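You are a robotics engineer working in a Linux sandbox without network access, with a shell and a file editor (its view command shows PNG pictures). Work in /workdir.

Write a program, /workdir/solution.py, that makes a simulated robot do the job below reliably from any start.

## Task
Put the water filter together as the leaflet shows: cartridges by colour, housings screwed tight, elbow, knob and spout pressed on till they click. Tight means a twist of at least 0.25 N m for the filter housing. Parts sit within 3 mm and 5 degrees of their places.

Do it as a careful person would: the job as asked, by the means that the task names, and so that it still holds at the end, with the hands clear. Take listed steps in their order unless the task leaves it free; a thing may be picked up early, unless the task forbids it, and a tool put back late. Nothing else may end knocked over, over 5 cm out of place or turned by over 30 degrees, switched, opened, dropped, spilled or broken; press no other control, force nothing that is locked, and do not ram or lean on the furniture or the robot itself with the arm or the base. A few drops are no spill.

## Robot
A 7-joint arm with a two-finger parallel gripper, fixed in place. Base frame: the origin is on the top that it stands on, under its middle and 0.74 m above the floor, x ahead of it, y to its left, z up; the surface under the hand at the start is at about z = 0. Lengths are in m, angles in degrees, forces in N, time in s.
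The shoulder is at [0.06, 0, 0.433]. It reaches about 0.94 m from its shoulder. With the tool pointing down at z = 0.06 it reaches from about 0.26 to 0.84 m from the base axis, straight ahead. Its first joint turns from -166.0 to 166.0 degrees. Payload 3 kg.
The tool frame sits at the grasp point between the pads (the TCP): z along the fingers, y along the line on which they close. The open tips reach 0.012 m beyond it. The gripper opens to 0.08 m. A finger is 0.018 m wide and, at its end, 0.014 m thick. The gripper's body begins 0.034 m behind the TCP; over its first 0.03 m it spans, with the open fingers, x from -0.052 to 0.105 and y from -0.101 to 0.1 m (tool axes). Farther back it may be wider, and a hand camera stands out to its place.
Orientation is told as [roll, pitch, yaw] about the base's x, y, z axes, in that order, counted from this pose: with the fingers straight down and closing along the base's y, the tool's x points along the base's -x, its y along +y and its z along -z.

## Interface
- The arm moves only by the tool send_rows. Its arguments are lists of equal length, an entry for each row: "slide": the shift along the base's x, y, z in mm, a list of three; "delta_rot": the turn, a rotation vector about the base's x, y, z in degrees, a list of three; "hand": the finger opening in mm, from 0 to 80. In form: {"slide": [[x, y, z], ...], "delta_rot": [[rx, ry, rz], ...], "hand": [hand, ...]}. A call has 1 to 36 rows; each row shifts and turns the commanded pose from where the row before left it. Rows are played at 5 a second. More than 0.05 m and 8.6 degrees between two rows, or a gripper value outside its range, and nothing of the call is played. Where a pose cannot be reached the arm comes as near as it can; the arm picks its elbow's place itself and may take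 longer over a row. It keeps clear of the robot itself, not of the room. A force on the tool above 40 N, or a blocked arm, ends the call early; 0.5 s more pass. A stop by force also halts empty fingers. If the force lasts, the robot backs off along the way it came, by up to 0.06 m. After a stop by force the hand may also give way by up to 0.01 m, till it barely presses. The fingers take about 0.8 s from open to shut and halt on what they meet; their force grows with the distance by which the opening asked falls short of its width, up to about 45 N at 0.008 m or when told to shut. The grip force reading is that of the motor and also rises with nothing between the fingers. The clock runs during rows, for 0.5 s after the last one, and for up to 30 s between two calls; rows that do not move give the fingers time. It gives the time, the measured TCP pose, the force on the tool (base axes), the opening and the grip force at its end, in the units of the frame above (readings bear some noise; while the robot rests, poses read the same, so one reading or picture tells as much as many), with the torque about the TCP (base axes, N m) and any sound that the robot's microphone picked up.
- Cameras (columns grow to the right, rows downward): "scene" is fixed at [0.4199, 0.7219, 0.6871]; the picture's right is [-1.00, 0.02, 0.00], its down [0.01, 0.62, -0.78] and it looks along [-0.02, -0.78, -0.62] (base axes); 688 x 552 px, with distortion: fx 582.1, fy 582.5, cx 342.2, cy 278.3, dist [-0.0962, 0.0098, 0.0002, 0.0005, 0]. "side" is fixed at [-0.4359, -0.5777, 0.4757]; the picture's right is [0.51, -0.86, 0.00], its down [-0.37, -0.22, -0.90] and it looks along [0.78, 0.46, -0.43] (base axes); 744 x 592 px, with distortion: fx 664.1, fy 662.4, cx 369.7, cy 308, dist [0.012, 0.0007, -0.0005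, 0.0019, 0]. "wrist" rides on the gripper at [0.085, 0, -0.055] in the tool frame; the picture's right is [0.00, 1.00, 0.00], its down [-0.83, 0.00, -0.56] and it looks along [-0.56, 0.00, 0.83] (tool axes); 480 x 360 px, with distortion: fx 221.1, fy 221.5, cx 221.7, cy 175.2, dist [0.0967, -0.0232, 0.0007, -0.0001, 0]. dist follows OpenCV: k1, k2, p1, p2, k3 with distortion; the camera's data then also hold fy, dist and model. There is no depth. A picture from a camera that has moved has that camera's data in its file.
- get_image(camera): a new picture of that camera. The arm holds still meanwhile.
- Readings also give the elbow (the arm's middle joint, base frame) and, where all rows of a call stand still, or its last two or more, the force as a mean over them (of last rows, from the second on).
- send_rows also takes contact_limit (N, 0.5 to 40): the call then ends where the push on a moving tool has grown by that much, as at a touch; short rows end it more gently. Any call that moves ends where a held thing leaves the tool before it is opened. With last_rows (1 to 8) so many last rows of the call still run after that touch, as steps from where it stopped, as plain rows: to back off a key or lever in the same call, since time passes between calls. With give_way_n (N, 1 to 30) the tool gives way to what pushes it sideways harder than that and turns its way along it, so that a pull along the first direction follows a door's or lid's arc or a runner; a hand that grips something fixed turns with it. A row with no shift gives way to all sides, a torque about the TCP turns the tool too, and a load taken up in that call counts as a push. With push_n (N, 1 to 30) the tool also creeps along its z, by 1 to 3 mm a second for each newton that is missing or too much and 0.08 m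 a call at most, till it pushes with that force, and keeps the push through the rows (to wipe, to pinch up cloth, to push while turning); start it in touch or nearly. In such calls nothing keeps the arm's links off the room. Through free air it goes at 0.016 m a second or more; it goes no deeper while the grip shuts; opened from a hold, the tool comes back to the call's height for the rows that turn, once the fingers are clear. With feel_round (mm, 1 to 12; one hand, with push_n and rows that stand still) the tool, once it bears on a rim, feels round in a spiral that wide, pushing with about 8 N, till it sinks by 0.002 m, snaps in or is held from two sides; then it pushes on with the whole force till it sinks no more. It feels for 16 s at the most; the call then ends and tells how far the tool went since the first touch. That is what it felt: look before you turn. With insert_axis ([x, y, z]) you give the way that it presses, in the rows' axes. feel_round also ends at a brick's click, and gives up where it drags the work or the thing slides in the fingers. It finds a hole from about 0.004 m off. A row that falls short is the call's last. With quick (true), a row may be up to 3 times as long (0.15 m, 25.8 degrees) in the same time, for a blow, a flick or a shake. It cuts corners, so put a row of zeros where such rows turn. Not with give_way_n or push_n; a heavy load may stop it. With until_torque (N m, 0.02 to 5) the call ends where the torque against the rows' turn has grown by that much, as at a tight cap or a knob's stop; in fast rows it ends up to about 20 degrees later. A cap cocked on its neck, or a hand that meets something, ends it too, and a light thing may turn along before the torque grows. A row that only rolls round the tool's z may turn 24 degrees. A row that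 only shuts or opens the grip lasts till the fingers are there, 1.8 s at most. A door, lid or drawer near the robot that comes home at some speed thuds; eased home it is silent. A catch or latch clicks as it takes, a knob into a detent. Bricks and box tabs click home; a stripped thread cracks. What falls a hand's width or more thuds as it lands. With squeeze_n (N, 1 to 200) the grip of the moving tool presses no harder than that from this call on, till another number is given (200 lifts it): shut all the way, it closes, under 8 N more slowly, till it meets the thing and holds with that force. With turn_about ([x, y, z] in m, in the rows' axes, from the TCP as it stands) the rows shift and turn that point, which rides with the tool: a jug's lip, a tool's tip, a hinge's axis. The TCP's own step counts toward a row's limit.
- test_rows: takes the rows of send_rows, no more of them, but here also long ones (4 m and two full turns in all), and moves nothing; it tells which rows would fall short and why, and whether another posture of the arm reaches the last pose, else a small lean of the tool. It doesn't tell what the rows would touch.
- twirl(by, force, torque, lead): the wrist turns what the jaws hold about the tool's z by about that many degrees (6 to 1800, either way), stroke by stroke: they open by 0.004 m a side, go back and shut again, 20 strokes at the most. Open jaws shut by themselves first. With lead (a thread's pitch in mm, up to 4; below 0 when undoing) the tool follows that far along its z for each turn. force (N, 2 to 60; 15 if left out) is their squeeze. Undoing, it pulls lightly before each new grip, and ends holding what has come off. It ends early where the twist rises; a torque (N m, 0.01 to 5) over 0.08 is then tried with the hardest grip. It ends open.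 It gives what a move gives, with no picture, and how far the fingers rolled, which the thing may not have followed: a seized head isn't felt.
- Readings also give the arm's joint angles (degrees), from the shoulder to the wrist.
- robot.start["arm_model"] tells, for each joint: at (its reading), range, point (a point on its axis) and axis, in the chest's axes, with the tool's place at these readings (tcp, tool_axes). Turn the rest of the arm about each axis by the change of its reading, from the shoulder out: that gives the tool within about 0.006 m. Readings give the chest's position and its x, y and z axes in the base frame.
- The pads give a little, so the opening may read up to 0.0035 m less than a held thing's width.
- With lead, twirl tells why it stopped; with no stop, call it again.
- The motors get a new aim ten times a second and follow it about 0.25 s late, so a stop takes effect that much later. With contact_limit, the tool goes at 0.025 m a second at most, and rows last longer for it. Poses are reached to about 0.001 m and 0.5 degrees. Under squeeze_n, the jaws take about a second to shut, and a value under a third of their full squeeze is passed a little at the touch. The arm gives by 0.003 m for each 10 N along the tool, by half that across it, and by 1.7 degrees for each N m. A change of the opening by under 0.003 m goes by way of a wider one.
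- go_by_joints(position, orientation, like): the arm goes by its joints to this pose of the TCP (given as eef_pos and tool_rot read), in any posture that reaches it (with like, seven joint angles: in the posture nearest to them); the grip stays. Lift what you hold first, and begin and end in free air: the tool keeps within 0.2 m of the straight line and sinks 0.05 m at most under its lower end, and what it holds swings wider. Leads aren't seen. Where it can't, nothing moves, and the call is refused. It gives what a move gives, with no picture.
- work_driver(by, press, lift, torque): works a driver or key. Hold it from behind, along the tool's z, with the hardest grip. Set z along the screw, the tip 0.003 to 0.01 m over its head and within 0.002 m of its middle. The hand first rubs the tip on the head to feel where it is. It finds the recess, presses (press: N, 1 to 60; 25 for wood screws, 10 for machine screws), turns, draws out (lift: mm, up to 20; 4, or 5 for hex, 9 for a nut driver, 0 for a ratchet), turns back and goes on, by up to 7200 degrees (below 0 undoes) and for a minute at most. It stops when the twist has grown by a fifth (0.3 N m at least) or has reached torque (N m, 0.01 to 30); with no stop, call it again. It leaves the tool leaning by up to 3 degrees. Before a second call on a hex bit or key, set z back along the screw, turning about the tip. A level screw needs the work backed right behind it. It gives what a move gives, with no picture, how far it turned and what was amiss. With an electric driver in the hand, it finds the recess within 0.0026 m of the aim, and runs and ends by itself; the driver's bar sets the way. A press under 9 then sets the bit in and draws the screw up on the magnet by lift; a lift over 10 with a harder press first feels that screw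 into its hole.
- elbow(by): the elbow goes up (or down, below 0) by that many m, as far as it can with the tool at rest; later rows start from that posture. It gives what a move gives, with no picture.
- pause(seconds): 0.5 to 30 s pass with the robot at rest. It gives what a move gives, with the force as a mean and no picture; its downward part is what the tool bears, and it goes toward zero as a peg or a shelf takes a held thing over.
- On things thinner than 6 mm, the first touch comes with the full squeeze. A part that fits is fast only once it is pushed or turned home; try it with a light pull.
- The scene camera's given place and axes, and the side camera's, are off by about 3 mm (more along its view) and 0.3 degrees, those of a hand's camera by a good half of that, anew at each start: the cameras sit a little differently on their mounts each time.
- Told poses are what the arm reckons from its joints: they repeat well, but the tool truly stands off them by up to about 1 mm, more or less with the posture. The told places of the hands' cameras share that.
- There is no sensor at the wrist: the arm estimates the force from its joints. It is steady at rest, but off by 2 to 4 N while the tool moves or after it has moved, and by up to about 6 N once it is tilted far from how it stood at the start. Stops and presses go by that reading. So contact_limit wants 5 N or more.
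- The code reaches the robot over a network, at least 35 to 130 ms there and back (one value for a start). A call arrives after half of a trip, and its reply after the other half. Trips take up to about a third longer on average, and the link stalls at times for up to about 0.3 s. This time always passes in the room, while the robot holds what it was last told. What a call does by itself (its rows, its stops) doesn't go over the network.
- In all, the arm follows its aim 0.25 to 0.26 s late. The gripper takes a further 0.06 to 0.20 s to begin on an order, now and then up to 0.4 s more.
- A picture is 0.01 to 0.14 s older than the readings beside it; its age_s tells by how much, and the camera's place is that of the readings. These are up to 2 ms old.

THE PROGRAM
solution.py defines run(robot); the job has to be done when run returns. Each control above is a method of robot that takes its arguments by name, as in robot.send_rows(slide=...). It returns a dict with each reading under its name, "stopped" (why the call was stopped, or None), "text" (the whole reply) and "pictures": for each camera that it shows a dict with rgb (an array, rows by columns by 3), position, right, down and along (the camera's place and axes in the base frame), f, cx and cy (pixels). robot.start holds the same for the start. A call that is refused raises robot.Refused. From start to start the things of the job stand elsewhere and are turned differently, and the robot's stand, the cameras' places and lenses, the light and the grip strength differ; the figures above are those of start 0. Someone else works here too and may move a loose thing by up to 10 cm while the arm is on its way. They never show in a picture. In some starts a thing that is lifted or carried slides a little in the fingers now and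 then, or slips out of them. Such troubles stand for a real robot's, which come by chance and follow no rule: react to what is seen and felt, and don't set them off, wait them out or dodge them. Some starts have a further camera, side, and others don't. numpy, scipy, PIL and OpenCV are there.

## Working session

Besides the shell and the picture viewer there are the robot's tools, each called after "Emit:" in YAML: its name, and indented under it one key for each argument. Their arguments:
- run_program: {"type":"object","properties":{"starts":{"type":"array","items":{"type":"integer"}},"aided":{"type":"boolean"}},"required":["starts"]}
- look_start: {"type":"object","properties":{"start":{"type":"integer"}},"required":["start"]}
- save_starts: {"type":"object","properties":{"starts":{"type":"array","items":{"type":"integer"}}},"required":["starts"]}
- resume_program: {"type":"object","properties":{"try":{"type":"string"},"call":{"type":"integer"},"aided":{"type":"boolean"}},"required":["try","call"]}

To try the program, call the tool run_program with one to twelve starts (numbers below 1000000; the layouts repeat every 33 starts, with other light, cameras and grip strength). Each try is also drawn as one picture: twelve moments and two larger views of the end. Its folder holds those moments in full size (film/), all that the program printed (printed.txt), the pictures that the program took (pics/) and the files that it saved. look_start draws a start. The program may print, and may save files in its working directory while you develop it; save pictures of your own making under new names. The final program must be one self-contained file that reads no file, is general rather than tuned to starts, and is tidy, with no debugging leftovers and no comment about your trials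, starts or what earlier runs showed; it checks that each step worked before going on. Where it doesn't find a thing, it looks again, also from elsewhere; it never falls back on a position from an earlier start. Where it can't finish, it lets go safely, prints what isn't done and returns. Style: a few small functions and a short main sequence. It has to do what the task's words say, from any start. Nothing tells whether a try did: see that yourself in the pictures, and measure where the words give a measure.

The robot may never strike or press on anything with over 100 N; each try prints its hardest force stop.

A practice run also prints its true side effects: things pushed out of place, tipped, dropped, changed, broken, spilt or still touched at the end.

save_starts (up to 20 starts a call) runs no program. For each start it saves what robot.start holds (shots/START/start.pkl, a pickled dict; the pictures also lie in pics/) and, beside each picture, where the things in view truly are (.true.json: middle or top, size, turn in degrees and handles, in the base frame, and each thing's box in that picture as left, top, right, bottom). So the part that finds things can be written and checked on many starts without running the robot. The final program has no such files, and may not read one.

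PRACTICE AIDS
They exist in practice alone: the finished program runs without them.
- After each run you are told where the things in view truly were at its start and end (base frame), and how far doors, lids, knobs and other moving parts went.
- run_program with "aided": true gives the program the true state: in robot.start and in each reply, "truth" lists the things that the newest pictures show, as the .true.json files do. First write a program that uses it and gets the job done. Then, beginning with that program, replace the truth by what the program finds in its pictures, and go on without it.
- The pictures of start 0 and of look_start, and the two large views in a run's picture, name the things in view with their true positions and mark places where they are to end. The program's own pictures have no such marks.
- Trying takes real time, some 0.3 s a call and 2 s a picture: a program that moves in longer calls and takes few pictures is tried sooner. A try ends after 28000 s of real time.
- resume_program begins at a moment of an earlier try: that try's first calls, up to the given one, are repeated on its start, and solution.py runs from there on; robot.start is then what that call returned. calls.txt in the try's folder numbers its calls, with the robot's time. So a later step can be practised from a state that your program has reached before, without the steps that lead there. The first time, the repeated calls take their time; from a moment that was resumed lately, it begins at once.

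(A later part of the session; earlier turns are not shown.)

View /workdir/tmp/a.png

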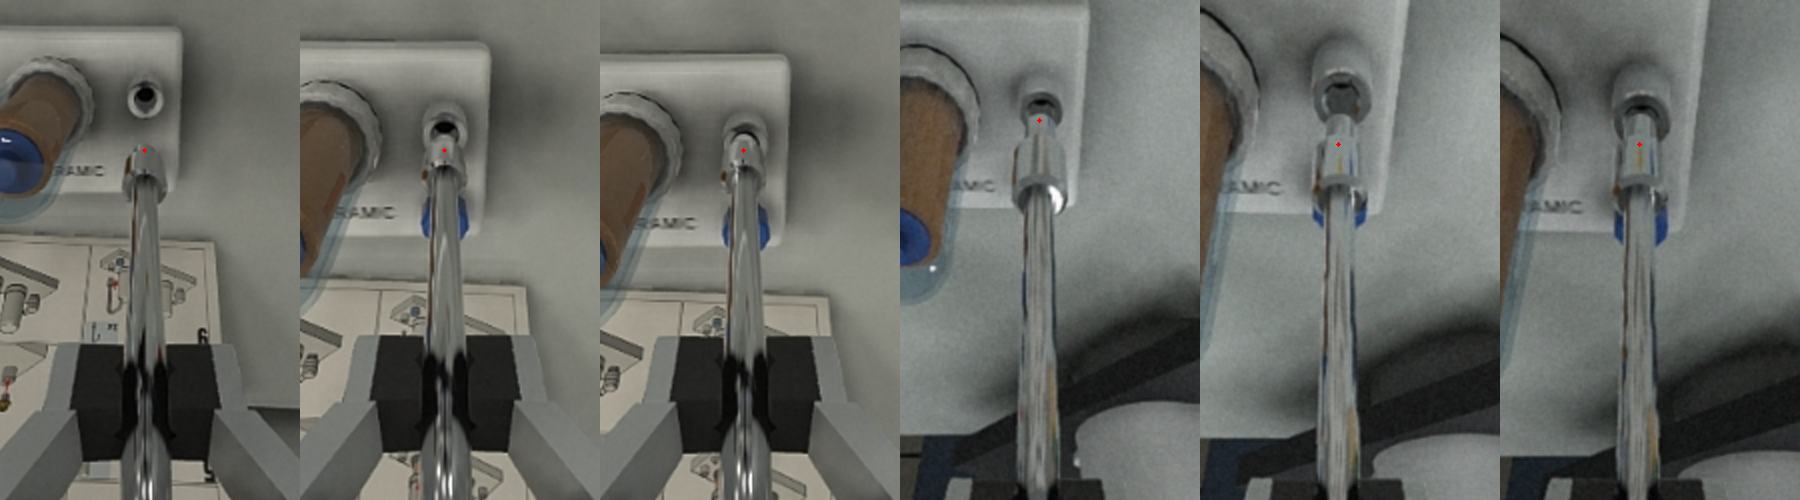

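```bash
cd /workdir; ls; wc -l src/*; cat src/b_parts.py
```

```text
dev
pics
runs
shots
solution.py
src
src_backup_0140
src_backup_0320
src_backup_2206
start0
tmp
  199 src/a_geometry.py
  127 src/b_parts.py
  143 src/c_vision.py
  189 src/d_finding.py
  149 src/e_reach.py
   76 src/f_arm.py
  109 src/g_cell.py
  141 src/h_survey.py
  221 src/i_handling.py
  295 src/j_job.py
 1649 total


# ------------------------------------------------------------------- parts

# Colours as logarithms of red, green and blue, counted from the table's.
WHITE, BLACK = (.1, .1, .1), (-1.15, -1.15, -1.1)
BLUE, YELLOW, ORANGE = (-1.07, -.72, -.2), (-.1, -.27, -1.22), (.1, -.25, -.65)
SPINS, PITCHES, ALL_ROUND = np.arange(0, 360, 10), span(70, 5), np.arange(0, 360, 5)
BOSSES = (-86, 0, 86)
SEAL_RADIUS = 26.25
UPRIGHT = 0, 0


@dataclass(eq=False)
class Kind:
    """What is known of a sort of thing. Its frame stands on its foot."""
    name: str
    shape: Shape
    colour: tuple = None
    patch: tuple = (0, 0)       # radius and height of a circle inside its colour
    ring: tuple = None          # radius and height of the rim it is spotted by
    tumbles: tuple = ()         # (roll, tip) of the ways it may lie on its side
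    grips: list = field(default_factory=list)
    blot: tuple = None          # colour, radius and place of a spot that stands out more than its body
    halo: Shape = None          # a shell round a shiny thing, where there should be no edges
    floors: tuple = (0, 8)      # heights that it may rest on, the usual one first
    round: bool = True
    count: int = 1
    depth: float = 0            # how far it slides into its seat
    drop: float = 0             # how far above its seat it is let go
    slack: float = 8            # how much wider the fingers open to let go
    clicks: bool = False

    @property
    def tall(self):
        return self.shape.middle[2] > 40


@dataclass(eq=False)
class Thing:
    kind: Kind
    pose: np.ndarray
    likeness: float = 0

    @property
    def shape(self):
        return self.kind.shape

    @property
    def middle(self):
        return place_of(self.pose, self.shape.middle)


def grips(width, point, spins=None, pitches=PITCHES, aside=0, above=False, handicap=0, back=3):
    """Sets of tool poses that hold a part alike, each with the width that it reads and its handicap.

    The pads' middle is at the point, or with above their lowest corner.
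    """
    found = []
    for spin, pitch in product([SPINS] if spins is None else np.reshape(spins, (-1, 1)), pitches):
        rise = above * 9.3 * (np.cos(np.radians(pitch)) + abs(np.sin(np.radians(pitch))))
        found.append((shift(point) @ turn(Z, spin) @ shift((0, aside, rise)) @ withdrawn(turn(Y, 180 + pitch), back), width, handicap))
    return found


def cartridge(name, colour):
    return Kind(name + " cartridge", Shape([post(20, 0, 96), disc(6.8, 96), disc(6.8, -.1)]), colour, (14, 88), (20, 96),
                [(0, 90)], grips(39.5, (0, 0, 78)), depth=16)


BASE = Kind("base", Shape(
    [solid for x in BOSSES for solid in (post(22.7, 32, 47.2, x, 14), post(6.3, 47.2, 62.6, x, 14), disc(6.2, 32, x - 30.6, -38))]
    + [post(12, 32, 53.5, -150, 12), disc(6.5, 53.5, -150, 12), post(12, 32, 53.2, 150, 20), disc(6.5, 53.2, 150, 20),
       post(12.9, 32, 36, 150, -34), post(3.8, 36, 47.4, 150, -34)], boxes=[((-175, -58, 0), (175, 58, 33))]),
    ring=(22.7, 47.2), round=False,
    grips=[grip for spin in range(0, 360, 15)
           for grip in grips(45.6, (0, 14, 34.7), spin, span(40, 10), above=True, handicap=15 * abs(np.sin(np.radians(spin))))])
MAT = Kind("mat", Shape(
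    [solid for x, y, top in ((72.4, -90, 20.4), (72.4, 0, 20.4), (72.4, 90, 20.4), (128.4, -90, 27))
     for solid in (post(10.2, 8, top, x, y), disc(6.6, top, x, y))] + [post(10.2, 8, 32, 128.1, 105.2)],
    lines=bent(0, [(-41.3, -134.6, 8), (158.3, -134.6, 8), (158.3, 134.6, 8), (-41.3, 134.6, 8), (-41.3, -134.6, 8)]),
    boxes=[((-41.3, -134.6, 0), (158.3, 134.6, 8))]
    + [((-33, y + rail - 7.5, 8), (33, y + rail + 7.5, 16)) for y in (-90, 0, 90) for rail in (-21, 21)]), round=False)
SEAL = Kind("seal", Shape(glass=bent(2.25, circle(SEAL_RADIUS, np.arange(0, 361, 15)) + 2.25 * Z)), BLACK, (SEAL_RADIUS, 2),
            (28.5, 2.25), floors=(16, 8, 0), count=3, drop=19.5, slack=4.5,
            grips=[grip for side in (1, -1) for low, handicap in ((-3, 0), (.5, 25))
                   for grip in grips(4.6, (0, 0, low), None, span(55, 5), side * SEAL_RADIUS, above=True, handicap=handicap)])
CARTRIDGES = cartridge("white", WHITE), cartridge("black", BLACK), cartridge("orange", ORANGE)
STOPPER = Kind("stopper", Shape([post(6.4, .3, 10.4), post(15.9, 10.4, 12.9), post(6.8, 12.9, 23.4)]), BLUE, (9, 13), None, [(0, 45), (0, 90)],
               grips(13.4, (0, 0, 14.5), above=True) + grips(31.6, (0, 0, 11.5), None, ALL_ROUND, handicap=30, back=7), count=3, depth=10)
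HOUSING = Kind("housing", Shape([disc(28.7, 20), disc(23.3, 20), disc(24.7, 127)], tubes=[post(29, 0, 20)], glass=[post(25.7, 20, 127)]),
               WHITE, (27, 20), (23.3, 20), [(0, 91.5)], grips(51.6, (0, 0, 110)), count=3, depth=116)
SCREEN = Kind("screen", Shape([post(10.6, 16.6, 19.4), post(6.4, 19.4, 28.2), disc(2.8, 28.2)], tubes=[post(5.1, 0, 16.6)]), YELLOW, (4, 21), None,
              [(0, 71), (0, 114)], grips(12, (0, 0, 20), above=True) + grips(20.8, (0, 0, 18), None, ALL_ROUND, handicap=30, back=7), depth=16)
ELBOW = Kind("elbow", Shape([post(16, 0, 33), disc(14.2, 35.6), disc(12.4, -.1), (7.1, (29.8, 0, 28.2), (34, 0, 28.2))],
                             tubes=[(7, (16, 0, 28.2), (29.8, 0, 28.2))]),
             WHITE, (9, 18), (15, 34.5), [(75, 90), (-75, 90), (70, 135), (-70, 135), (0, 180)],
             grips(49.3, (9, 0, 27), (90, -90)) + grips(31.6, (0, 0, 24), [s + d for s in (0, 180) for d in (-30, -15, 0, 15, 30)])
             + [grip for spin, side in ((105, 1), (-105, 1), (75, -1), (-75, -1))
                for grip in grips(31.6, (0, 0, 11), spin, side * np.arange(50, 91, 5), handicap=30)]
             + grips(49.3, (9, 0, 22), (90, -90), ALL_ROUND[15:-14], handicap=30, back=6),
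             blot=(BLUE, 1, (32, 0, 28)), round=False, depth=21, clicks=True)
KNOB = Kind("knob", Shape([post(13.4, 0, 19.8), disc(4.4, -.1)]), BLUE, (7, 11), None, [(0, 90), (0, 180)],
            grips(27, (0, 0, 4), above=True) + grips(27, (0, 0, 10), None, ALL_ROUND, handicap=15, back=7), depth=12, clicks=True)
ARCH = [(37 - 37 * np.cos(angle), 0, 132.5 + 37 * np.sin(angle)) for angle in np.linspace(0, np.pi, 13)]
SPOUT = Kind("spout", Shape([post(9.3, 19, 42)], tubes=[post(5, 0, 19), *bent(4.7, [(0, 0, 42), *ARCH, (74, 0, 122)])]),
             halo=Shape(glass=bent(7.7, [(0, 0, 50), *ARCH, (74, 0, 122)])),
             grips=grips(9.3, (1, 0, 142), 0, span(50, 5)) + grips(9.3, (1, 0, 142), 180, span(50, 5), handicap=8),
             round=False, depth=18, clicks=True)
LEAFLET = Kind("leaflet", Shape(lines=bent(0, [(0, -210, 200), (0, -210, 0), (0, 210, 0), (0, 210, 200)]),
                                boxes=[((0, -212, -20), (130, 212, 302))]))
WALL = Kind("wall", Shape(lines=bent(0, [(x, 0, 0) for x in span(600, 200)]), boxes=[((-2000, 0, -50), (2000, 300, 2000))]))
STAND = Kind("stand", Shape([post(110, 0, 70), post(35, 100, 1200, -160, 170)], boxes=[((-210, -133, 62), (159, 228, 109))]))
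COLUMN = Kind("robot", Shape([post(92, 100, 300, 60), post(145, 300, 520, 60)], boxes=[((-95, -95, 100), (60, 95, 240))]))
PARTS = SPOUT, SEAL, *CARTRIDGES[::-1], HOUSING, STOPPER, KNOB, SCREEN, ELBOW

# The leaflet's steps, each with the pose of its part on the base.
STEPS = [*((SEAL, shift((x, 14, 32))) for x in BOSSES),
         *((kind, shift((x, 14, 48))) for kind, x in zip(CARTRIDGES, BOSSES)),
         *((STOPPER, shift((x, 14, 133.5))) for x in BOSSES),
         *((HOUSING, shift((x, 14, 44))) for x in BOSSES),
         (SCREEN, shift((-150, 12, 37.5))),
         (ELBOW, shift((-150, 12, 45)) @ turn(Z, 90)),
         (KNOB, shift((150, -34, 35.5))),
         (SPOUT, shift((150, 20, 36)) @ turn(Z, -90))]
SPOUT_HOLDER = 128.1, 105.2, 13.5
STOPPER_TURNED = shift(23.7 * Z) @ turn(X, 180)
```

```bash
cd /workdir; cat src/i_handling.py src/j_job.py
```

```text
# ---------------------------------------------------------------- handling

HEADROOM = 12
FEELING = sorted(grid(span(9.2, 2.3), span(4, 2), [0]), key=lambda offset: length(offset * (1, 2.2, 0)))


def cheapest(cell, tools, opening, things, *carrying, handicap=0):
    """The cost, the index and the end postures of the easiest of the tool poses."""
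    cost, ends = effort(tools, opening, things, *carrying)
    cost += cell.reluctance(tools) + handicap
    return cost.min(), cost.argmin(), ends[cost.argmin()]


def go_near(cell, tool, joints, path):
    """Takes the posture from which the work at the tool pose begins, and makes sure that the arm can follow the path."""
    cell.tried.append(tool)
    cell.travel(joints)
    if not cell.arm.can_pass(path):
        raise Trouble("the arm can't reach in this way")


def ease_to(cell, tool):
    """The last stretch, which ends at a touch."""
    cell.arm.slide(tool, 4, contact_limit=10)
    if length(place_of(cell.arm.tool - tool)) > 2.5:
        raise Trouble("something is in the fingers' way")


def lift_of(thing):
    """How far a thing has to rise to come free."""
    return HEADROOM + thing.kind.depth * (place_of(thing.pose)[2] > 25 or thing.kind in (SCREEN, SPOUT))


def turnings(kind, pose):
    """The poses that come to the same for this kind of thing."""
    return pose @ turn(Z, SPINS if kind.round else [0])


def rough_grips(thing):
    """Grips from above round the whole of a lying part, whichever way it points."""
    rims, found = apply(thing.pose, thing.shape.rims), []
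    middle = place_of(thing.pose, thing.shape.middle * Z)
    for frame in shift((*middle[:2], rims[:, 2].min() + 3)) @ turn(Z, range(0, 360, 15)):
        along, across, _ = apply(inverse(frame), rims).T
        across = across[np.abs(along) < 10]
        found += [(inverse(thing.pose) @ frame @ poses, width, 40) for poses, width, _
                  in grips(np.ptp(across), Y * (across.min() + across.max()) / 2, 0, span(60, 20), above=True) if width < 69]
    return found


def plan_grip(cell, thing, goals, choices=None):
    """The grip that best suits both the thing's place and one of the goals, if any does.

    It gives the tool's pose on the thing, the width and the posture to begin from.
    """
    kind, things, least, plan = thing.kind, cell.things(thing), BLOCKED, None
    for poses, width, handicap in choices or kind.grips:
        if handicap + ((180 - lean(thing.pose @ poses).max()) / 45) ** 2 < least:
            cost, k, ends = cheapest(cell, thing.pose @ poses, width + 11, things, lift_of(thing), kind.shape.balls, inverse(poses))
            if cost + handicap < least:
                cost += cheapest(cell, goals @ poses[k], width + kind.slack, things, kind.depth + HEADROOM, kind.shape.balls, inverse(poses[k]))[0]
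            if cost + handicap < least:
                least, plan = cost + handicap, (poses[k], width, ends[0])
    return plan


def is_peg(cell, thing, width):
    """The two ends of a fallen stopper look alike, but a light grip tells the thinner peg from the cap."""
    if thing.kind is not STOPPER or STOPPER not in cell.upset or width > 14:
        return False
    cell.arm.grip(12)
    return cell.arm.width < 13.05


def pick(cell, thing, plan, views):
    """Takes up a thing, which the views show, in the planned grip. One that proves to be upside down is left where it is."""
    if not plan:
        raise Trouble(f"there is no way to grip the {thing.kind.name}")
    arm, others, (grip, width, joints) = cell.arm, cell.things(thing), plan
    arm.grip(width + 11)
    tool = thing.pose @ grip
    go_near(cell, tool, joints, [tool, *way_out(tool, lift_of(thing))])
    thing.pose = refine(thing.shape, thing.pose, [*views, arm.view()], (1.5, 1.5, .3, .3, .3, 1), others=others)
    arm.glide(withdrawn(thing.pose @ grip, 25))
    if match(thing.shape, thing.pose[None], [arm.view()], others)[0] < .1:
        raise Trouble(f"the {thing.kind.name} is not where it was")
    ease_to(cell, thing.pose @ grip)
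    if is_peg(cell, thing, width):
        thing.pose = thing.pose @ STOPPER_TURNED
        arm.grip(width + 11)
        arm.glide(withdrawn(arm.tool, 85))
        return
    arm.grip(0)
    if abs(arm.width - width) > 2.5:
        arm.grip(width + 11)
        raise Trouble(f"the grip missed the {thing.kind.name}")
    cell.take(thing)
    if thing.kind is not BASE:
        for pose in way_out(arm.tool, lift_of(thing))[1::2]:
            arm.glide(pose, 12)


def level_axes(tool):
    """Upright axes at the tool, with y along the line on which its fingers close."""
    return shift(place_of(tool)) @ turn(Z, heading(tool[:3, 1]) - 90)


def refit_held(cell, view):
    """Finds from the latest views how the held thing sits between the fingers, where it may have slid down or swung."""
    view.told = inverse(view.tool) @ view.told
    cell.glimpses = [*cell.glimpses[-2:], view]
    shape, axes = cell.held.shape, inverse(view.tool) @ level_axes(view.tool)
    slips = grid([0], [0], np.arange(-14, 5), [0], span(20, 1), [0])
    poses = axes @ twist(slips) @ inverse(axes) @ cell.taken
    pose = poses[np.argmax(match(shape, poses, cell.glimpses) - length(slips) / 60)]
    cell.held.pose = refine(shape, pose, cell.glimpses, (.5, .5, 1, .5, .7, 1), axes)


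def carry(cell, goals):
    """Brings the held thing near the easiest of the goals, and gives that goal."""
    kind, rise = cell.held.kind, cell.held.kind.depth + HEADROOM
    tools = goals @ inverse(cell.held.pose)
    cost, k, ends = cheapest(cell, tools, cell.arm.width + kind.slack, cell.things(), rise, kind.shape.balls, cell.held.pose)
    if cost >= BLOCKED:
        raise Trouble(f"the {kind.name} can't be set down in this grip")
    go_near(cell, tools[k], ends[1], [raised(tools[k], rise), tools[k], withdrawn(tools[k], 85)])
    return goals[k]


def shortfall(cell, goal):
    """The way from the held thing's foot to the goal."""
    return place_of(goal - cell.arm.tool @ cell.held.pose)


def descend(cell, goal, rim, force):
    """Lowers the held thing from above a rim to the goal or to a touch, and tells how far it stays above the goal."""
    arm = cell.arm
    arm.glide(raised(goal @ inverse(cell.held.pose), rim + 7))
    for height, pace in [(rim + 3, 2), *[(20, 5), (7, 3)] * bool(rim > 30), (-1, 2)]:
        arm.slide(shift(shortfall(cell, raised(goal, height))) @ arm.tool, pace, contact_limit=force)
        if arm.stopped:
            break
    return -shortfall(cell, goal)[2]


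def press(arm, clicks):
    """Pushes the held part down till it has clicked once more and is home, eases off, and tells whether it has clicked."""
    for _ in range(14):
        if arm.push < (27 if arm.clicks == clicks else 8):
            arm.nudge(-1.2 * Z)
    arm.nudge(max(arm.push - 9, 0) / 3.3 * Z)
    return arm.clicks > clicks


def lower(cell, aim, to_click=False):
    """Slides the held thing into the place that aim gives.

    Where it lands on a rim it feels round for the hole, most of all along the line on which it may have swung.
    """
    arm, kind = cell.arm, cell.held.kind
    rim, clicks = kind.depth, arm.clicks
    arm.glide(raised(aim() @ inverse(cell.held.pose), rim + HEADROOM))
    for count, force in (1, 8), (7, 12), (17, 12):
        goal = aim()
        for offset in FEELING[:count]:
            height = descend(cell, shift(level_axes(arm.tool)[:3, :3] @ offset) @ goal, rim, force)
            if (height < kind.depth / 2 and press(arm, clicks)) if to_click else height < 4:
                return
            rim = max(height, kind.depth * to_click)
            arm.glide(raised(arm.tool, rim - height + HEADROOM))
    raise Trouble(f"the {kind.name} does not go in")


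def let_go(cell):
    arm = cell.arm
    arm.grip(arm.width + cell.held.kind.slack)
    thing = cell.leave()
    arm.glide(withdrawn(arm.tool, 85))
    return thing


def set_down(cell, goals):
    def aim():
        refit_held(cell, cell.arm.view())
        return raised(goal, -2)

    goal = carry(cell, goals)
    lower(cell, aim)
    return let_go(cell)


def set_in(cell, seat):
    """Brings the held part to its seat on the base, steering by the pictures, and leaves it there."""
    def aim():
        view = cell.arm.view()
        refit_base(cell, [view])
        refit_held(cell, view)
        return cell.base.pose @ seat

    kind, clicks = cell.held.kind, cell.arm.clicks
    seat = inverse(cell.base.pose) @ carry(cell, turnings(kind, raised(cell.base.pose @ seat, kind.drop)))
    lower(cell, aim, kind.clicks)
    thing = let_go(cell)
    if kind.clicks and cell.arm.clicks == clicks:
        raise Trouble(f"the {kind.name} has come off again")
    return thing


def hover_over(cell, poses, opening, *but, handicap=0):
    """Brings the open hand to just above the easiest of some poses on the base, and gives that pose."""
    cell.arm.grip(opening)
    cost, k, ends = cheapest(cell, cell.base.pose @ poses, opening, cell.things(*but), handicap=handicap)
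    if cost >= BLOCKED:
        raise Trouble("there is no room to work over the base")
    tool = cell.base.pose @ poses[k]
    go_near(cell, tool, ends[0], [tool])
    refit_base(cell, [cell.arm.view()])
    cell.arm.glide(withdrawn(cell.base.pose @ poses[k], 25))
    return cell.base.pose @ poses[k]


# ----------------------------------------------------------------- the job

TRIES = 7
FAILURES = Trouble, ValueError, IndexError      # the last two come where the pictures leave nothing to compute with
THREAD_PITCH, THREAD_END = 2.5, 36.5
FOOTPRINT = grid(span(175, 14), span(58, 14.5), [11], [0])
HAND_ROOM = np.array([(x, 14, 230, 120) for x in BOSSES] + [(x, 14, 170, 110) for x in (-230, 210)])


def awkwardness(cell, poses):
    """How ill each of the poses would suit the base while it is worked on."""
    far = length(apply(poses, [(x, 14, 0) for x in (-150, 150, *BOSSES)])[..., :2] - SHOULDER[:2])
    near = np.maximum((320, 320, 350, 350, 350) - far, 0) / (25, 25, 12, 12, 12)
    return (near ** 2 + (np.maximum(far - 680, 0) / 40) ** 2).sum(1) + crowding(poses, HAND_ROOM, cell.room, -60, 25)


def is_fenced(cell, points):
    """Whether the points lie among the places where the job's things were found, and so on free table."""
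    return (points[..., :2] @ cell.fence[:, :2].T + cell.fence[:, 2]).max(-1) < 25


def lifted_way(cell, move):
    """The poses through which the base is carried, as high as the stand's overhang allows, and last where it stands."""
    way = cell.base.pose @ twist(np.linspace(0, move, 8))
    top = np.vstack([FOOTPRINT + (0, 0, 22, 0), BASE.shape.balls])
    lift = next((lift for lift in (40, 30, 22) if gaps(raised(way, lift), top, cell.room, -100).min() > -3), 15)
    return np.concatenate([raised(way, lift), way[-1:]])


def in_the_way(cell, way):
    return [thing for thing in cell.things(cell.base) if gaps(way, FOOTPRINT, [thing], -100).min() < 8]


def better_place(cell):
    """The way to a handier pose for the base, if that is worth the while; few loose parts may stand in it."""
    here = cell.base.pose
    moves = grid(span(210, 15), span(210, 15), [0], [0], [0], span(45, 7.5))
    moves = moves[is_fenced(cell, apply(here @ twist(moves), grid((-175, 175), (-58, 58), [0]))).all(1)]
    poses = here @ twist(moves)
    cost = awkwardness(cell, poses) + length(moves * (1, 1, 1, 1, 1, 3)) / 80 + 2
    best, least = None, awkwardness(cell, here[None])[0]
    for k in np.argsort(cost):
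        if cost[k] < least:
            way = lifted_way(cell, moves[k])
            met = in_the_way(cell, way)
            cost[k] += sum(8 if thing.kind.tumbles else BLOCKED for thing in met)
            cost[k] += crowding(poses[k], FOOTPRINT, cell.things(cell.base, *met), 7, 12, -100)
            if cost[k] < least:
                best, least = way, cost[k]
    return best


def free_spot(cell, thing, reserved=()):
    """A handy place on the table, near the thing and well clear of all others."""
    places = grid(span(700, 20), span(700, 20), [0])
    spots, others = shift(places[is_fenced(cell, places)]), [*cell.things(thing), *reserved]
    cost = (((length((place_of(spots) - SHOULDER)[:, :2]) - 470) / 90) ** 2 + length(place_of(spots) - thing.middle) / 150
            + 3 * crowding(spots, np.array([(0, 0, 10, 40)]), others, 0, 25, -100)
            + 2 * crowding(spots, np.array([(0, 0, 110, 60)]), others, 0, 40, -100))
    return spots[cost.argmin()]


def locate(cell, thing):
    """Brings a loose part's pose up to date; gives the views of it."""
    cell.focus = thing
    found, views = scrutinise(cell, thing)
    if not is_likely(found) or found.kind is not thing.kind:
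        raise Trouble(f"the {thing.kind.name} is not where it was")
    if lean(found.pose) > 20:
        cell.upset.add(thing.kind)
    upside_down = thing.kind is STOPPER and lean(thing.pose) > 90 > lean(found.pose)
    thing.pose = found.pose @ STOPPER_TURNED if upside_down else found.pose
    return views


def layings(thing, spot):
    """Sets of poses in which a part may be left on a spot: from upright to ever more tipped, and last as it lies but turned."""
    for tip in range(0, 20 if thing.kind.tall else max(int(lean(thing.pose)) - 25, 1), 15):
        spins = turn(Z, SPINS[::3])[:, None] @ turn(Y, tip) if tip else np.eye(4)
        poses = (spins @ turn(Z, SPINS) @ shift(-thing.shape.middle * Z)).reshape(-1, 4, 4)
        yield spot @ raised(poses, 3 - apply(poses, thing.shape.rims)[..., 2].min(1))
    lying = shift(-thing.middle * FLAT) @ raised(thing.pose, 3 - apply(thing.pose, thing.shape.rims)[:, 2].min())
    yield spot @ turn(Z, span(20, 20) - 80) @ lying


def reposition(cell, thing, views, reserved=()):
    """Moves a part to a free spot, and leaves it there as nearly upright as the hand can turn it."""
    for goals in layings(thing, free_spot(cell, thing, reserved)):
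        if plan := plan_grip(cell, thing, goals):
            break
    pick(cell, thing, plan or plan_grip(cell, thing, goals, rough_grips(thing)), views)
    return set_down(cell, goals) if cell.held else thing


def follow_base(cell):
    refit_base(cell, cell.inspect(apply(cell.base.pose, [(-120, -30, 40), (120, -30, 40)])), moved=True)


def make_room(cell):
    """Moves the base, if it stands too near to the robot to be worked on."""
    arm, way = cell.arm, better_place(cell)
    if way is None:
        return
    for thing in in_the_way(cell, way):
        locate(cell, reposition(cell, thing, locate(cell, thing), [Thing(BASE, raised(pose, -place_of(pose)[2])) for pose in way]))
    cell.focus, cell.surveyed = cell.base, False
    views = cell.inspect([cell.base.middle])
    refit_base(cell, views)
    choices = [grip for grip in BASE.grips if gaps(grip[0], HAND_BALLS, [Thing(BASE, np.eye(4))]).min() > 2]
    pick(cell, cell.base, plan_grip(cell, cell.base, way[-1:], choices), views)
    for pose in way[0], way[-2], raised(way[-1], 8):
        arm.glide(pose @ inverse(cell.held.pose), 10)
    arm.slide(raised(arm.tool, -10), 2)
    let_go(cell)
    cell.base.pose = way[-1]
    follow_base(cell)
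    cell.focus, cell.surveyed = None, True


def fetch(cell, thing, views, goals):
    """Takes up a part for one of the goals; as long as no grip serves both ends, it is repositioned."""
    for _ in range(6):
        plan = plan_grip(cell, thing, goals)
        if plan or not thing.kind.tumbles:
            pick(cell, thing, plan, views)
        else:
            thing = reposition(cell, thing, views)
        if cell.held:
            return
        views = locate(cell, thing)
    raise Trouble(f"the {thing.kind.name} can't be turned the right way up")


def off_seat(cell, thing, seat):
    return inverse(cell.base.pose @ seat) @ thing.pose


def is_seated(cell, thing, seat):
    """Parts can't sink into their seats, so heights below them count less. Those of seals and housings show poorly."""
    off = off_seat(cell, thing, seat)
    x, y, z = place_of(off)
    height = (max(z, 0) + min(z + 3, 0)) / (2 if thing.kind in (SEAL, HOUSING) else 1)
    return length(np.array([x, y, height])) < 2.8 and lean(off) < 5


def points_right(cell, thing, seat):
    """Whether a part that has clicked home is turned as the leaflet shows."""
    views, angles = cell.inspect([thing.middle] * 2), span(180, 2)
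    refit_base(cell, views)
    scores = likeness(thing.kind, cell.base.pose @ seat @ turn(Z, angles), views, cell.things(thing))
    return scores[np.abs(angles) < 5].max() > scores.max() - .05


def coax_seal(cell, seal, seat):
    """Centres a seal that hangs on its boss between the closing fingers, and then pushes it down with their tips."""
    arm, off = cell.arm, off_seat(cell, seal, seat)
    downhill = heading(off[:2, 2] + place_of(off)[:2] / 50)
    poses = seat @ shift(place_of(off) * FLAT / 2 + 19 * Z) @ turn(Z, downhill + SPINS) @ DOWN
    opening = min(62 + length(place_of(off)[:2]), 80)
    tool = raised(hover_over(cell, poses, opening, seal, handicap=40 * np.cos(np.radians(SPINS)) ** 2), -5.5)
    arm.slide(tool, 4, contact_limit=10)
    tool[:2, 3] = place_of(cell.base.pose @ seat)[:2]
    arm.opening = 56
    arm.slide(tool, .7)
    arm.grip(62)
    arm.glide(raised(tool, 23))
    for opening, height in (38, 16), (49, 2):
        arm.grip(opening)
        arm.slide(raised(tool, height), 2, contact_limit=10)
        arm.nudge(3 * Z)
    arm.glide(raised(tool, 85))
    seal.pose = cell.base.pose @ seat


def choose(cell, kind, seat, goals):
    """The part of this kind that is at the seat already, or else the nearest one that can be gripped."""
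    things = sorted((thing for thing in cell.loose if thing.kind is kind), key=lambda thing: length(thing.middle - SHOULDER))
    if not things:
        raise Trouble(f"no {kind.name} was found")
    at_seat = (thing for thing in things if length(place_of(off_seat(cell, thing, seat))) < 35)
    in_reach = (thing for thing in things if len(things) > 1 and plan_grip(cell, thing, goals))
    return next(chain(at_seat, in_reach, things))


def fit(cell, kind, seat):
    """Puts a part of this kind on its seat and sees that it sits there."""
    goals = turnings(kind, raised(cell.base.pose @ seat, kind.drop))
    thing = choose(cell, kind, seat, goals)
    views = locate(cell, thing)
    hanging = kind is SEAL and length(place_of(off_seat(cell, thing, seat))) < 25
    if kind.clicks or not (hanging or is_seated(cell, thing, seat)):
        fetch(cell, thing, views, goals)
        thing = set_in(cell, seat)
        if not kind.clicks:
            locate(cell, thing)
    for _ in range(3):
        if kind is SEAL and not is_seated(cell, thing, seat):
            coax_seal(cell, thing, seat)
            locate(cell, thing)
    if not (points_right if kind.clicks else is_seated)(cell, thing, seat):
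        raise Trouble(f"the {kind.name} does not sit right")
    cell.loose.remove(thing)
    cell.fitted.append(Thing(kind, seat.copy()))
    cell.focus = None


def tighten(cell):
    """Screws the last housing down till it resists, which must not come before the end of its thread."""
    arm, housing = cell.arm, cell.fitted[-1]
    ease_to(cell, hover_over(cell, raised(housing.pose, 107) @ turn(Z, SPINS) @ DOWN, 63))
    start = place_of(arm.tool)
    for _ in range(3):
        arm.call("twirl", by=1500, force=30, torque=.42, lead=2.7)
        housing.pose[2, 3] = max(housing.pose[2, 3] - arm.rolled * THREAD_PITCH / 360, THREAD_END)
        resists = "rose to the torque" in arm.text
        if arm.stopped or resists:
            break
    arm.opening = 63
    arm.nudge((0, 0, 0))
    cell.base.pose = shift((place_of(arm.tool) - start) * FLAT) @ cell.base.pose
    arm.glide(withdrawn(arm.tool, 85))
    follow_base(cell)
    if not resists or housing.pose[2, 3] > THREAD_END + 2:
        raise Trouble("the housing is not tight")


def parking(cell):
    """The poses in which the held part can be left: where it came from, unless it was taken off the base."""
    kind, origin = cell.held.kind, cell.focus
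    if kind is SPOUT:
        return cell.mat.pose @ shift(SPOUT_HOLDER) @ turn(Z, SPINS)
    if cell.is_on_base(origin):
        return free_spot(cell, origin) @ shift(3 * Z) @ turn(Z, SPINS)
    return turnings(kind, origin.pose)


def put_down(cell):
    """Lowers the held thing onto whatever is below it."""
    cell.arm.slide(raised(cell.arm.tool, -place_of(cell.arm.tool)[2]), 4, contact_limit=8)
    let_go(cell)


def back_off(cell):
    """Brings the hand out into the open, and puts away what it still holds."""
    arm = cell.arm
    arm.nudge((0, 0, 0))
    if cell.holds() and cell.held.kind is BASE:
        put_down(cell)
    ways = raised(arm.tool, np.arange(0, cell.held.kind.depth + 40, 4)) if cell.held else withdrawn(arm.tool, np.arange(0, 88, 4))
    arm.slide(ways[np.minimum(gaps(ways, cell.hand(), cell.things()).min(1), 35).argmax()], 5, contact_limit=12)
    if cell.holds():
        set_down(cell, parking(cell))


def give_up(cell):
    """Empties the hand, if need be on the spot."""
    with suppress(*FAILURES):
        back_off(cell)
    with suppress(*FAILURES):
        if cell.holds():
            put_down(cell)


def achieve(cell, step, *arguments):
    """Does a step. After a failure it looks for the part again, and if need be surveys the whole table."""
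    cell.tried, cell.balked = [], []
    for attempt in range(TRIES):
        try:
            if attempt:
                back_off(cell)
            if attempt and cell.focus and cell.surveyed:
                find_again(cell, cell.focus)
            if attempt == 3 or not cell.surveyed or attempt and any(map(cell.misses, PARTS)):
                survey(cell)
            return step(cell, *arguments)
        except FAILURES as trouble:
            print(f"Attempt {attempt + 1}: {trouble}.")
            cell.tried, cell.balked = [], cell.balked + cell.tried
    raise Trouble("too many attempts have failed")


def run(robot):
    cell = Cell(robot)
    try:
        achieve(cell, make_room)
        for kind, seat in STEPS:
            achieve(cell, fit, kind, seat)
            if kind is HOUSING:
                achieve(cell, tighten)
        print("The filter is put together.")
    except Trouble as trouble:
        print(f"Stopped, as {trouble}. Not fitted:", ", ".join(kind.name for kind, _ in STEPS[len(cell.fitted):]))
        give_up(cell)
```

```bash
cd /workdir; cat src/a_geometry.py src/c_vision.py
```

```text
"""Puts the water filter together in the order of its leaflet.

Lengths are in mm and angles in degrees. A pose is a 4 x 4 matrix; most helpers
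take whole stacks of them, so that many candidates are judged at once.
"""
from contextlib import suppress
from dataclasses import dataclass, field
from itertools import chain, product

import cv2
import numpy as np
from scipy import ndimage
from scipy.spatial import ConvexHull
from scipy.spatial.transform import Rotation

X, Y, Z = np.eye(3)
FLAT = X + Y
POINT = np.zeros((1, 4))    # a ball (x, y, z, radius) of no size


class Trouble(Exception):
    """A step did not go as it should."""


# ---------------------------------------------------------------- geometry

def shift(vector):
    pose = np.zeros(np.shape(vector)[:-1] + (4, 4)) + np.eye(4)
    pose[..., :3, 3] = vector
    return pose


def turn(axis, angle):
    angle = np.radians(angle)[..., None, None]
    cross = np.zeros((4, 4))
    cross[:3, :3] = np.cross(np.eye(3), axis)
    return np.eye(4) + np.sin(angle) * cross + (1 - np.cos(angle)) * (cross @ cross)


def twist(step):
    """The pose for a shift and a rotation vector, six numbers in all."""
    step = np.asarray(step, float)
    pose = shift(step[..., :3])
    pose[..., :3, :3] = Rotation.from_rotvec(step[..., 3:], degrees=True).as_matrix()
    return pose


def inverse(pose):
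    back = shift(-np.einsum("...ji,...j->...i", pose[..., :3, :3], pose[..., :3, 3]))
    back[..., :3, :3] = np.swapaxes(pose[..., :3, :3], -1, -2)
    return back


def apply(pose, points):
    return np.asarray(points, float) @ np.swapaxes(pose[..., :3, :3], -1, -2) + pose[..., None, :3, 3]


def place_of(pose, point=(0, 0, 0)):
    return pose[..., :3, :3] @ np.asarray(point, float) + pose[..., :3, 3]


def dot(first, second):
    return np.einsum("...i,...i->...", first, second)


def length(vector):
    return np.sqrt(dot(vector, vector))


def unit(vector):
    return vector / (length(vector)[..., None] + 1e-9)


def raised(pose, height):
    return shift(np.multiply.outer(height, Z)) @ pose


def withdrawn(tool, way):
    return tool @ shift(np.multiply.outer(way, -Z))


def lean(pose):
    return np.degrees(np.arccos(np.clip(pose[..., 2, 2], -1, 1)))


def heading(vector):
    return np.degrees(np.arctan2(vector[..., 1], vector[..., 0]))


def difference(first, second):
    """The shift and the rotation vector that lead from one pose to another."""
    rotation = Rotation.from_matrix(second[:3, :3] @ first[:3, :3].T)
    return np.r_[place_of(second) - place_of(first), rotation.as_rotvec(degrees=True)]


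def grid(*axes):
    return np.stack(np.meshgrid(*axes, indexing="ij"), -1).reshape(-1, len(axes)).astype(float)


def span(reach, step):
    return np.arange(-reach, reach + step / 2, step)


def circle(radius, angles):
    return radius * turn(Z, angles)[..., :3, 0]


DOWN = turn(Y, 180)


class Shape:
    """A solid of cylinders (radius, end, end) and boxes (corner, corner).

    Tubes are cylinders whose rims don't show, glass hides nothing, and lines
    only show.
    """

    def __init__(self, cylinders=(), tubes=(), glass=(), lines=(), boxes=()):
        solids = [*cylinders, *tubes, *glass]
        self.radius = np.array([r for r, _, _ in solids], float)
        self.start = np.array([a for _, a, _ in solids], float).reshape(-1, 3)
        along = np.array([b for _, _, b in solids], float).reshape(-1, 3) - self.start
        self.axis, self.size = unit(along), length(along)
        self.opaque = (np.arange(len(solids)) < len(solids) - len(glass)) & (self.size > 1)
        self.boxes = np.array(boxes, float).reshape(-1, 2, 3)
        corners = np.vstack([self.start, self.start + along, *self.boxes])
        self.middle = (corners.min(0) + corners.max(0)) / 2
        self.bound = length(corners - self.middle).max() + self.radius.max(initial=0)
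        edges = [e for solid in [*solids, *lines] for e in self._sides(*solid)]
        edges += [e for cylinder in cylinders for e in self._rims(*cylinder)]
        self.edges = [np.array(column, float) for column in zip(*edges)]
        self.balls = np.array([(*(start + axis * along), radius)
                               for start, axis, size, radius in zip(self.start, self.axis, self.size, self.radius)
                               for along in np.arange(min(radius, size) / 2, size, max(radius, 8)) if size > 1]).reshape(-1, 4)
        self.balls[:, 2] = self.balls[:, 2:].max(1)

    @property
    def rims(self):
        return np.vstack([self.start, *(self.outline(1e4 * eye)[0] for eye in (X, Y))])

    @staticmethod
    def _sides(radius, start, end):
        along = np.subtract(end, start)
        count = min(round(length(along) / 3.5), 14)
        return [(start + along * (k + .5) / count, unit(along), side)
                for k in range(count) for side in {radius, -radius}]

    @staticmethod
    def _rims(radius, start, end):
        axis = unit(np.subtract(end, start))
        frame = Rotation.align_vectors([axis], [Z])[0].as_matrix()
        spokes = circle(1, np.linspace(0, 360, 12 + int(radius), endpoint=False)) @ frame.T
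        ends = (start, end) if length(np.subtract(end, start)) > 1 else (end,)
        return [(centre + radius * spoke, np.cross(axis, spoke), 0) for centre in ends for spoke in spokes]

    def distance(self, points):
        """How far the points are outside the solid; below 0 inside."""
        axial = points @ self.axis.T - (self.start * self.axis).sum(1)
        square = length(points)[..., None] ** 2 - 2 * points @ self.start.T + length(self.start) ** 2
        rounds = np.stack([np.sqrt(np.abs(square - axial ** 2)) - self.radius,
                           np.abs(axial - self.size / 2) - self.size / 2], -1)
        blocks = np.maximum(self.boxes[:, 0] - points[..., None, :], points[..., None, :] - self.boxes[:, 1])
        return np.minimum(*[(length(np.maximum(over, 0)) + np.minimum(over.max(-1), 0)).min(-1, initial=1e3)
                            for over in (rounds, blocks)])

    def hides(self, points, eye):
        """Whether something opaque stands between each point and the eye."""
        hidden = np.zeros(points.shape[:-1], bool)
        sight = eye - points
        for low, high in self.boxes[(self.boxes[:, 1] - self.boxes[:, 0]).min(1) > 10]:
            ends = [np.moveaxis((corner - points) / (sight + 1e-9), -1, 0).copy() for corner in (low + 2, high - 2)]
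            hidden |= np.minimum(*ends).max(0, initial=0) < np.maximum(*ends).min(0, initial=1)
        for k in np.flatnonzero(self.opaque):
            offset, axis = points - self.start[k], self.axis[k]
            axial, climb = offset @ axis, sight @ axis + 1e-9
            ends = (.4 - axial) / climb, (self.size[k] - .4 - axial) / climb
            first, last = np.maximum(np.minimum(*ends), 0), np.minimum(np.maximum(*ends), 1)
            offset, drift = offset - axial[..., None] * axis, sight - climb[..., None] * axis
            nearest = np.clip(-dot(offset, drift) / (dot(drift, drift) + 1e-9), first, last)
            hidden |= (first < last) & (length(offset + nearest[..., None] * drift) < self.radius[k] - .4)
        return hidden

    def outline(self, eye, every=1):
        """Points of the edges as seen from the eye, their tangents, and which of them show."""
        centres, tangents, radii = (column[::every] for column in self.edges)
        points = centres + radii[:, None] * unit(np.cross(tangents, eye - centres))
        return points, tangents, ~self.hides(points, eye)


def post(radius, low, high, x=0, y=0):
    return radius, (x, y, low), (x, y, high)


def disc(radius, height, x=0, y=0):
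    return post(radius, height, height + .1, x, y)


def bent(radius, points):
    return [(radius, a, b) for a, b in zip(points, points[1:])]


# ------------------------------------------------------------------ seeing

FINGER_CORNERS = np.array([(x, y, z) for x in (-11, 11) for y, z in ((-1, 13.5), (16, 13.5), (31, -15), (31, -50), (3, -50))])


class View:
    """A picture of the wrist camera with its geometry."""

    def __init__(self, picture, tool, opening, mount):
        self.told = shift(np.array(picture["position"]) * 1000)
        axes = np.transpose([picture[name] for name in ("right", "down", "along")])
        self.told[:3, :3] = Rotation.from_matrix(axes).as_matrix()
        self.mount, self.tool = mount, tool
        self.focal = np.array([picture["f"], picture.get("fy", picture["f"])])
        self.centre = np.array([picture["cx"], picture["cy"]])
        self.lens = np.array(picture.get("dist", np.zeros(5)))
        self.rgb = cv2.GaussianBlur(picture["rgb"].astype(np.float32), (0, 0), .7)
        tone = np.log(self.rgb + 6)
        self.tone = tone - np.median(tone[tone.sum(2) >= np.median(tone.sum(2))], 0)
        self.open = np.zeros(self.rgb.shape[:2], np.float32)
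        self.open[4:-18, 4:-4] = 1
        for side in (1, -1):
            corners = self.project(apply(tool, (FINGER_CORNERS + Y * opening / 2) * (1, side, 1)))
            cv2.fillConvexPoly(self.open, cv2.convexHull(corners.astype(np.int32)), 0)
        self.grain = grain_of(self.tone) * self.open[..., None]

    @property
    def pose(self):
        return self.told @ self.mount

    def project(self, points):
        local = apply(inverse(self.pose), points)
        flat = np.clip(local[..., :2] / np.maximum(local[..., 2:], 1), -1.5, 1.5)
        k1, k2, p1, p2, k3 = self.lens
        r2 = np.minimum(length(flat)[..., None] ** 2, 2.5)
        return self.centre + self.focal * (flat * (1 + r2 * (k1 + r2 * (k2 + r2 * k3))) + r2 * (p2, p1)
                                           + 2 * flat * (flat @ (p2, p1))[..., None])

    def rays(self, pixels):
        matrix = np.array([[self.focal[0], 0, self.centre[0]], [0, self.focal[1], self.centre[1]], Z])
        flat = cv2.undistortPoints(pixels.reshape(-1, 1, 2), matrix, self.lens).reshape(-1, 2)
        return unit(np.c_[flat, np.ones(len(flat))] @ self.pose[:3, :3].T)

    def sees(self, points, others=()):
        """The pixels of the points, and which of them are in sight."""
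        pixels = self.project(points)
        shows = sample(self.open, pixels) > .99
        shows[shows] = ~hidden(np.asarray(points)[shows], place_of(self.pose), others)
        return pixels, shows

    def outline(self, shape, poses, others=(), every=1):
        """For a shape in some poses: its edge points, their pixels and normals, and which show."""
        local, tangents, shows = shape.outline(apply(inverse(poses), [place_of(self.pose)]), every)
        pixels, clear = self.sees(apply(poses, local), others)
        along = unit(self.project(apply(poses, local + .1 * tangents)) - pixels)
        return local, pixels, along[..., ::-1] * (1, -1), shows & clear


def hidden(points, eyes, things):
    """Whether any of the things stands between each point and its eye."""
    covered, eyes = np.zeros(len(points), bool), np.broadcast_to(eyes, points.shape)
    if things:
        middles, sight = np.array([thing.middle for thing in things]), unit(points - eyes)
        aside = dot(middles, middles)[:, None] - 2 * middles @ eyes.T + dot(eyes, eyes) - (middles @ sight.T - dot(eyes, sight)) ** 2
        for thing, near in zip(things, aside < np.array([[thing.shape.bound ** 2] for thing in things])):
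            if near.any():
                back = inverse(thing.pose)
                covered[near] |= thing.shape.hides(apply(back, points[near]), apply(back, eyes[near]))
    return covered


def sample(image, pixels):
    rows = pixels.astype(np.float32).reshape(len(pixels), -1, 2)
    return cv2.remap(image, rows, None, cv2.INTER_LINEAR).reshape(pixels.shape[:-1] + image.shape[2:])


def grain_of(tone):
    """The direction of the edge at each pixel as a doubled angle, of length near 1 where it is clear."""
    gx, gy = (cv2.Sobel(tone, -1, *order, scale=1 / 8) for order in ((1, 0), (0, 1)))
    xx, yy, xy = dot(gx, gx), dot(gy, gy), dot(gx, gy)
    return np.dstack([xx - yy, 2 * xy]) / (xx + yy + .07 ** 2)[..., None]


def doubled(normals):
    return np.stack([normals[..., 0] ** 2 - normals[..., 1] ** 2, 2 * normals[..., 0] * normals[..., 1]], -1)


def match(shape, poses, views, others=()):
    """How well the shape's edges agree with the pictures in each pose: 0 for chance, 1 for a full match."""
    if len(poses) > 500:
        return np.concatenate([match(shape, some, views, others) for some in np.array_split(poses, len(poses) // 500 + 1)])
    every = 1 + 2 * (len(shape.edges[0]) // 120) if len(poses) > 100 else 1
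    agreement, count = np.zeros(len(poses)), 12
    for view in views:
        _, pixels, normals, shows = view.outline(shape, poses, others, every)
        agreement += (dot(sample(view.grain, pixels), doubled(normals)) * shows).sum(-1)
        count += shows.sum(-1)
    return agreement / count


def nearest_edges(view, pixels, normals, reach):
    """How far along its normal the picture's edge lies from each pixel, and how clear that edge is."""
    steps = span(reach + .75, .25)
    profile = sample(view.rgb, pixels[:, None] + steps[:, None] * normals[:, None])
    slope = length(profile[:, 4:] - profile[:, :-4])
    steps, rows = steps[2:-2], np.arange(len(pixels))
    peaks = (slope[:, 1:-1] > slope[:, :-2]) & (slope[:, 1:-1] >= slope[:, 2:])
    k = (slope[:, 1:-1] * peaks / (1 + (steps[1:-1] / reach) ** 2)).argmax(1) + 1
    before, top, after = slope[rows, k - 1], slope[rows, k], slope[rows, k + 1]
    offsets = steps[k] + np.clip((after - before) / (2 * top - before - after + 1e-6), -1, 1) / 8
    agreement = dot(sample(view.grain, pixels + offsets[:, None] * normals), doubled(normals))
    return offsets, np.maximum(agreement, 0) * peaks.any(1)


def refine(shape, pose, views, spread, axes=None, others=(), mount_spread=None):
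    """Fits a pose to the pictures' edges, and with mount_spread the camera's mount as well.

    The spread tells how far the pose may be off along and about the axes, which
    are the base frame's at the shape's middle if none are given.
    """
    axes = shift(place_of(pose, shape.middle)) if axes is None else axes
    spread = np.r_[spread, np.zeros(6) if mount_spread is None else mount_spread]
    mount, fit = views[0].mount.copy(), np.zeros(12)
    for reach in (4, 3, 2.5, 2, 1.5, 1.5):
        trials = (fit + np.vstack([np.zeros(12), np.eye(12) * .01])) * spread
        poses = axes @ twist(trials[:, :6]) @ inverse(axes) @ pose
        rows = [np.zeros((0, 14))]
        for view in views:
            local, pixels, normals, shows = view.outline(shape, poses[0], others)
            if shows.any():
                seen = view.pose @ inverse(view.told @ mount @ twist(trials[:, 6:])) @ poses
                slopes = dot(view.project(apply(seen[1:], local)) - pixels, normals).T / .01
                rows.append(np.c_[(slopes[shows], *nearest_edges(view, pixels[shows], normals[shows], reach))])
        slopes, offsets, clarity = np.split(np.vstack(rows), [12, 13], 1)
        step = np.zeros(12)
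        for scale in (reach / 2, reach / 3, reach / 4):
            weighted = slopes.T * (clarity / (1 + ((offsets - slopes @ step[:, None]) / scale) ** 2)).T
            step = np.linalg.solve(weighted @ slopes + np.eye(12), weighted @ offsets[:, 0] - fit)
        fit += step
        views[0].mount[:] = mount @ twist((fit * spread)[6:])
    return axes @ twist((fit * spread)[:6]) @ inverse(axes) @ pose
```

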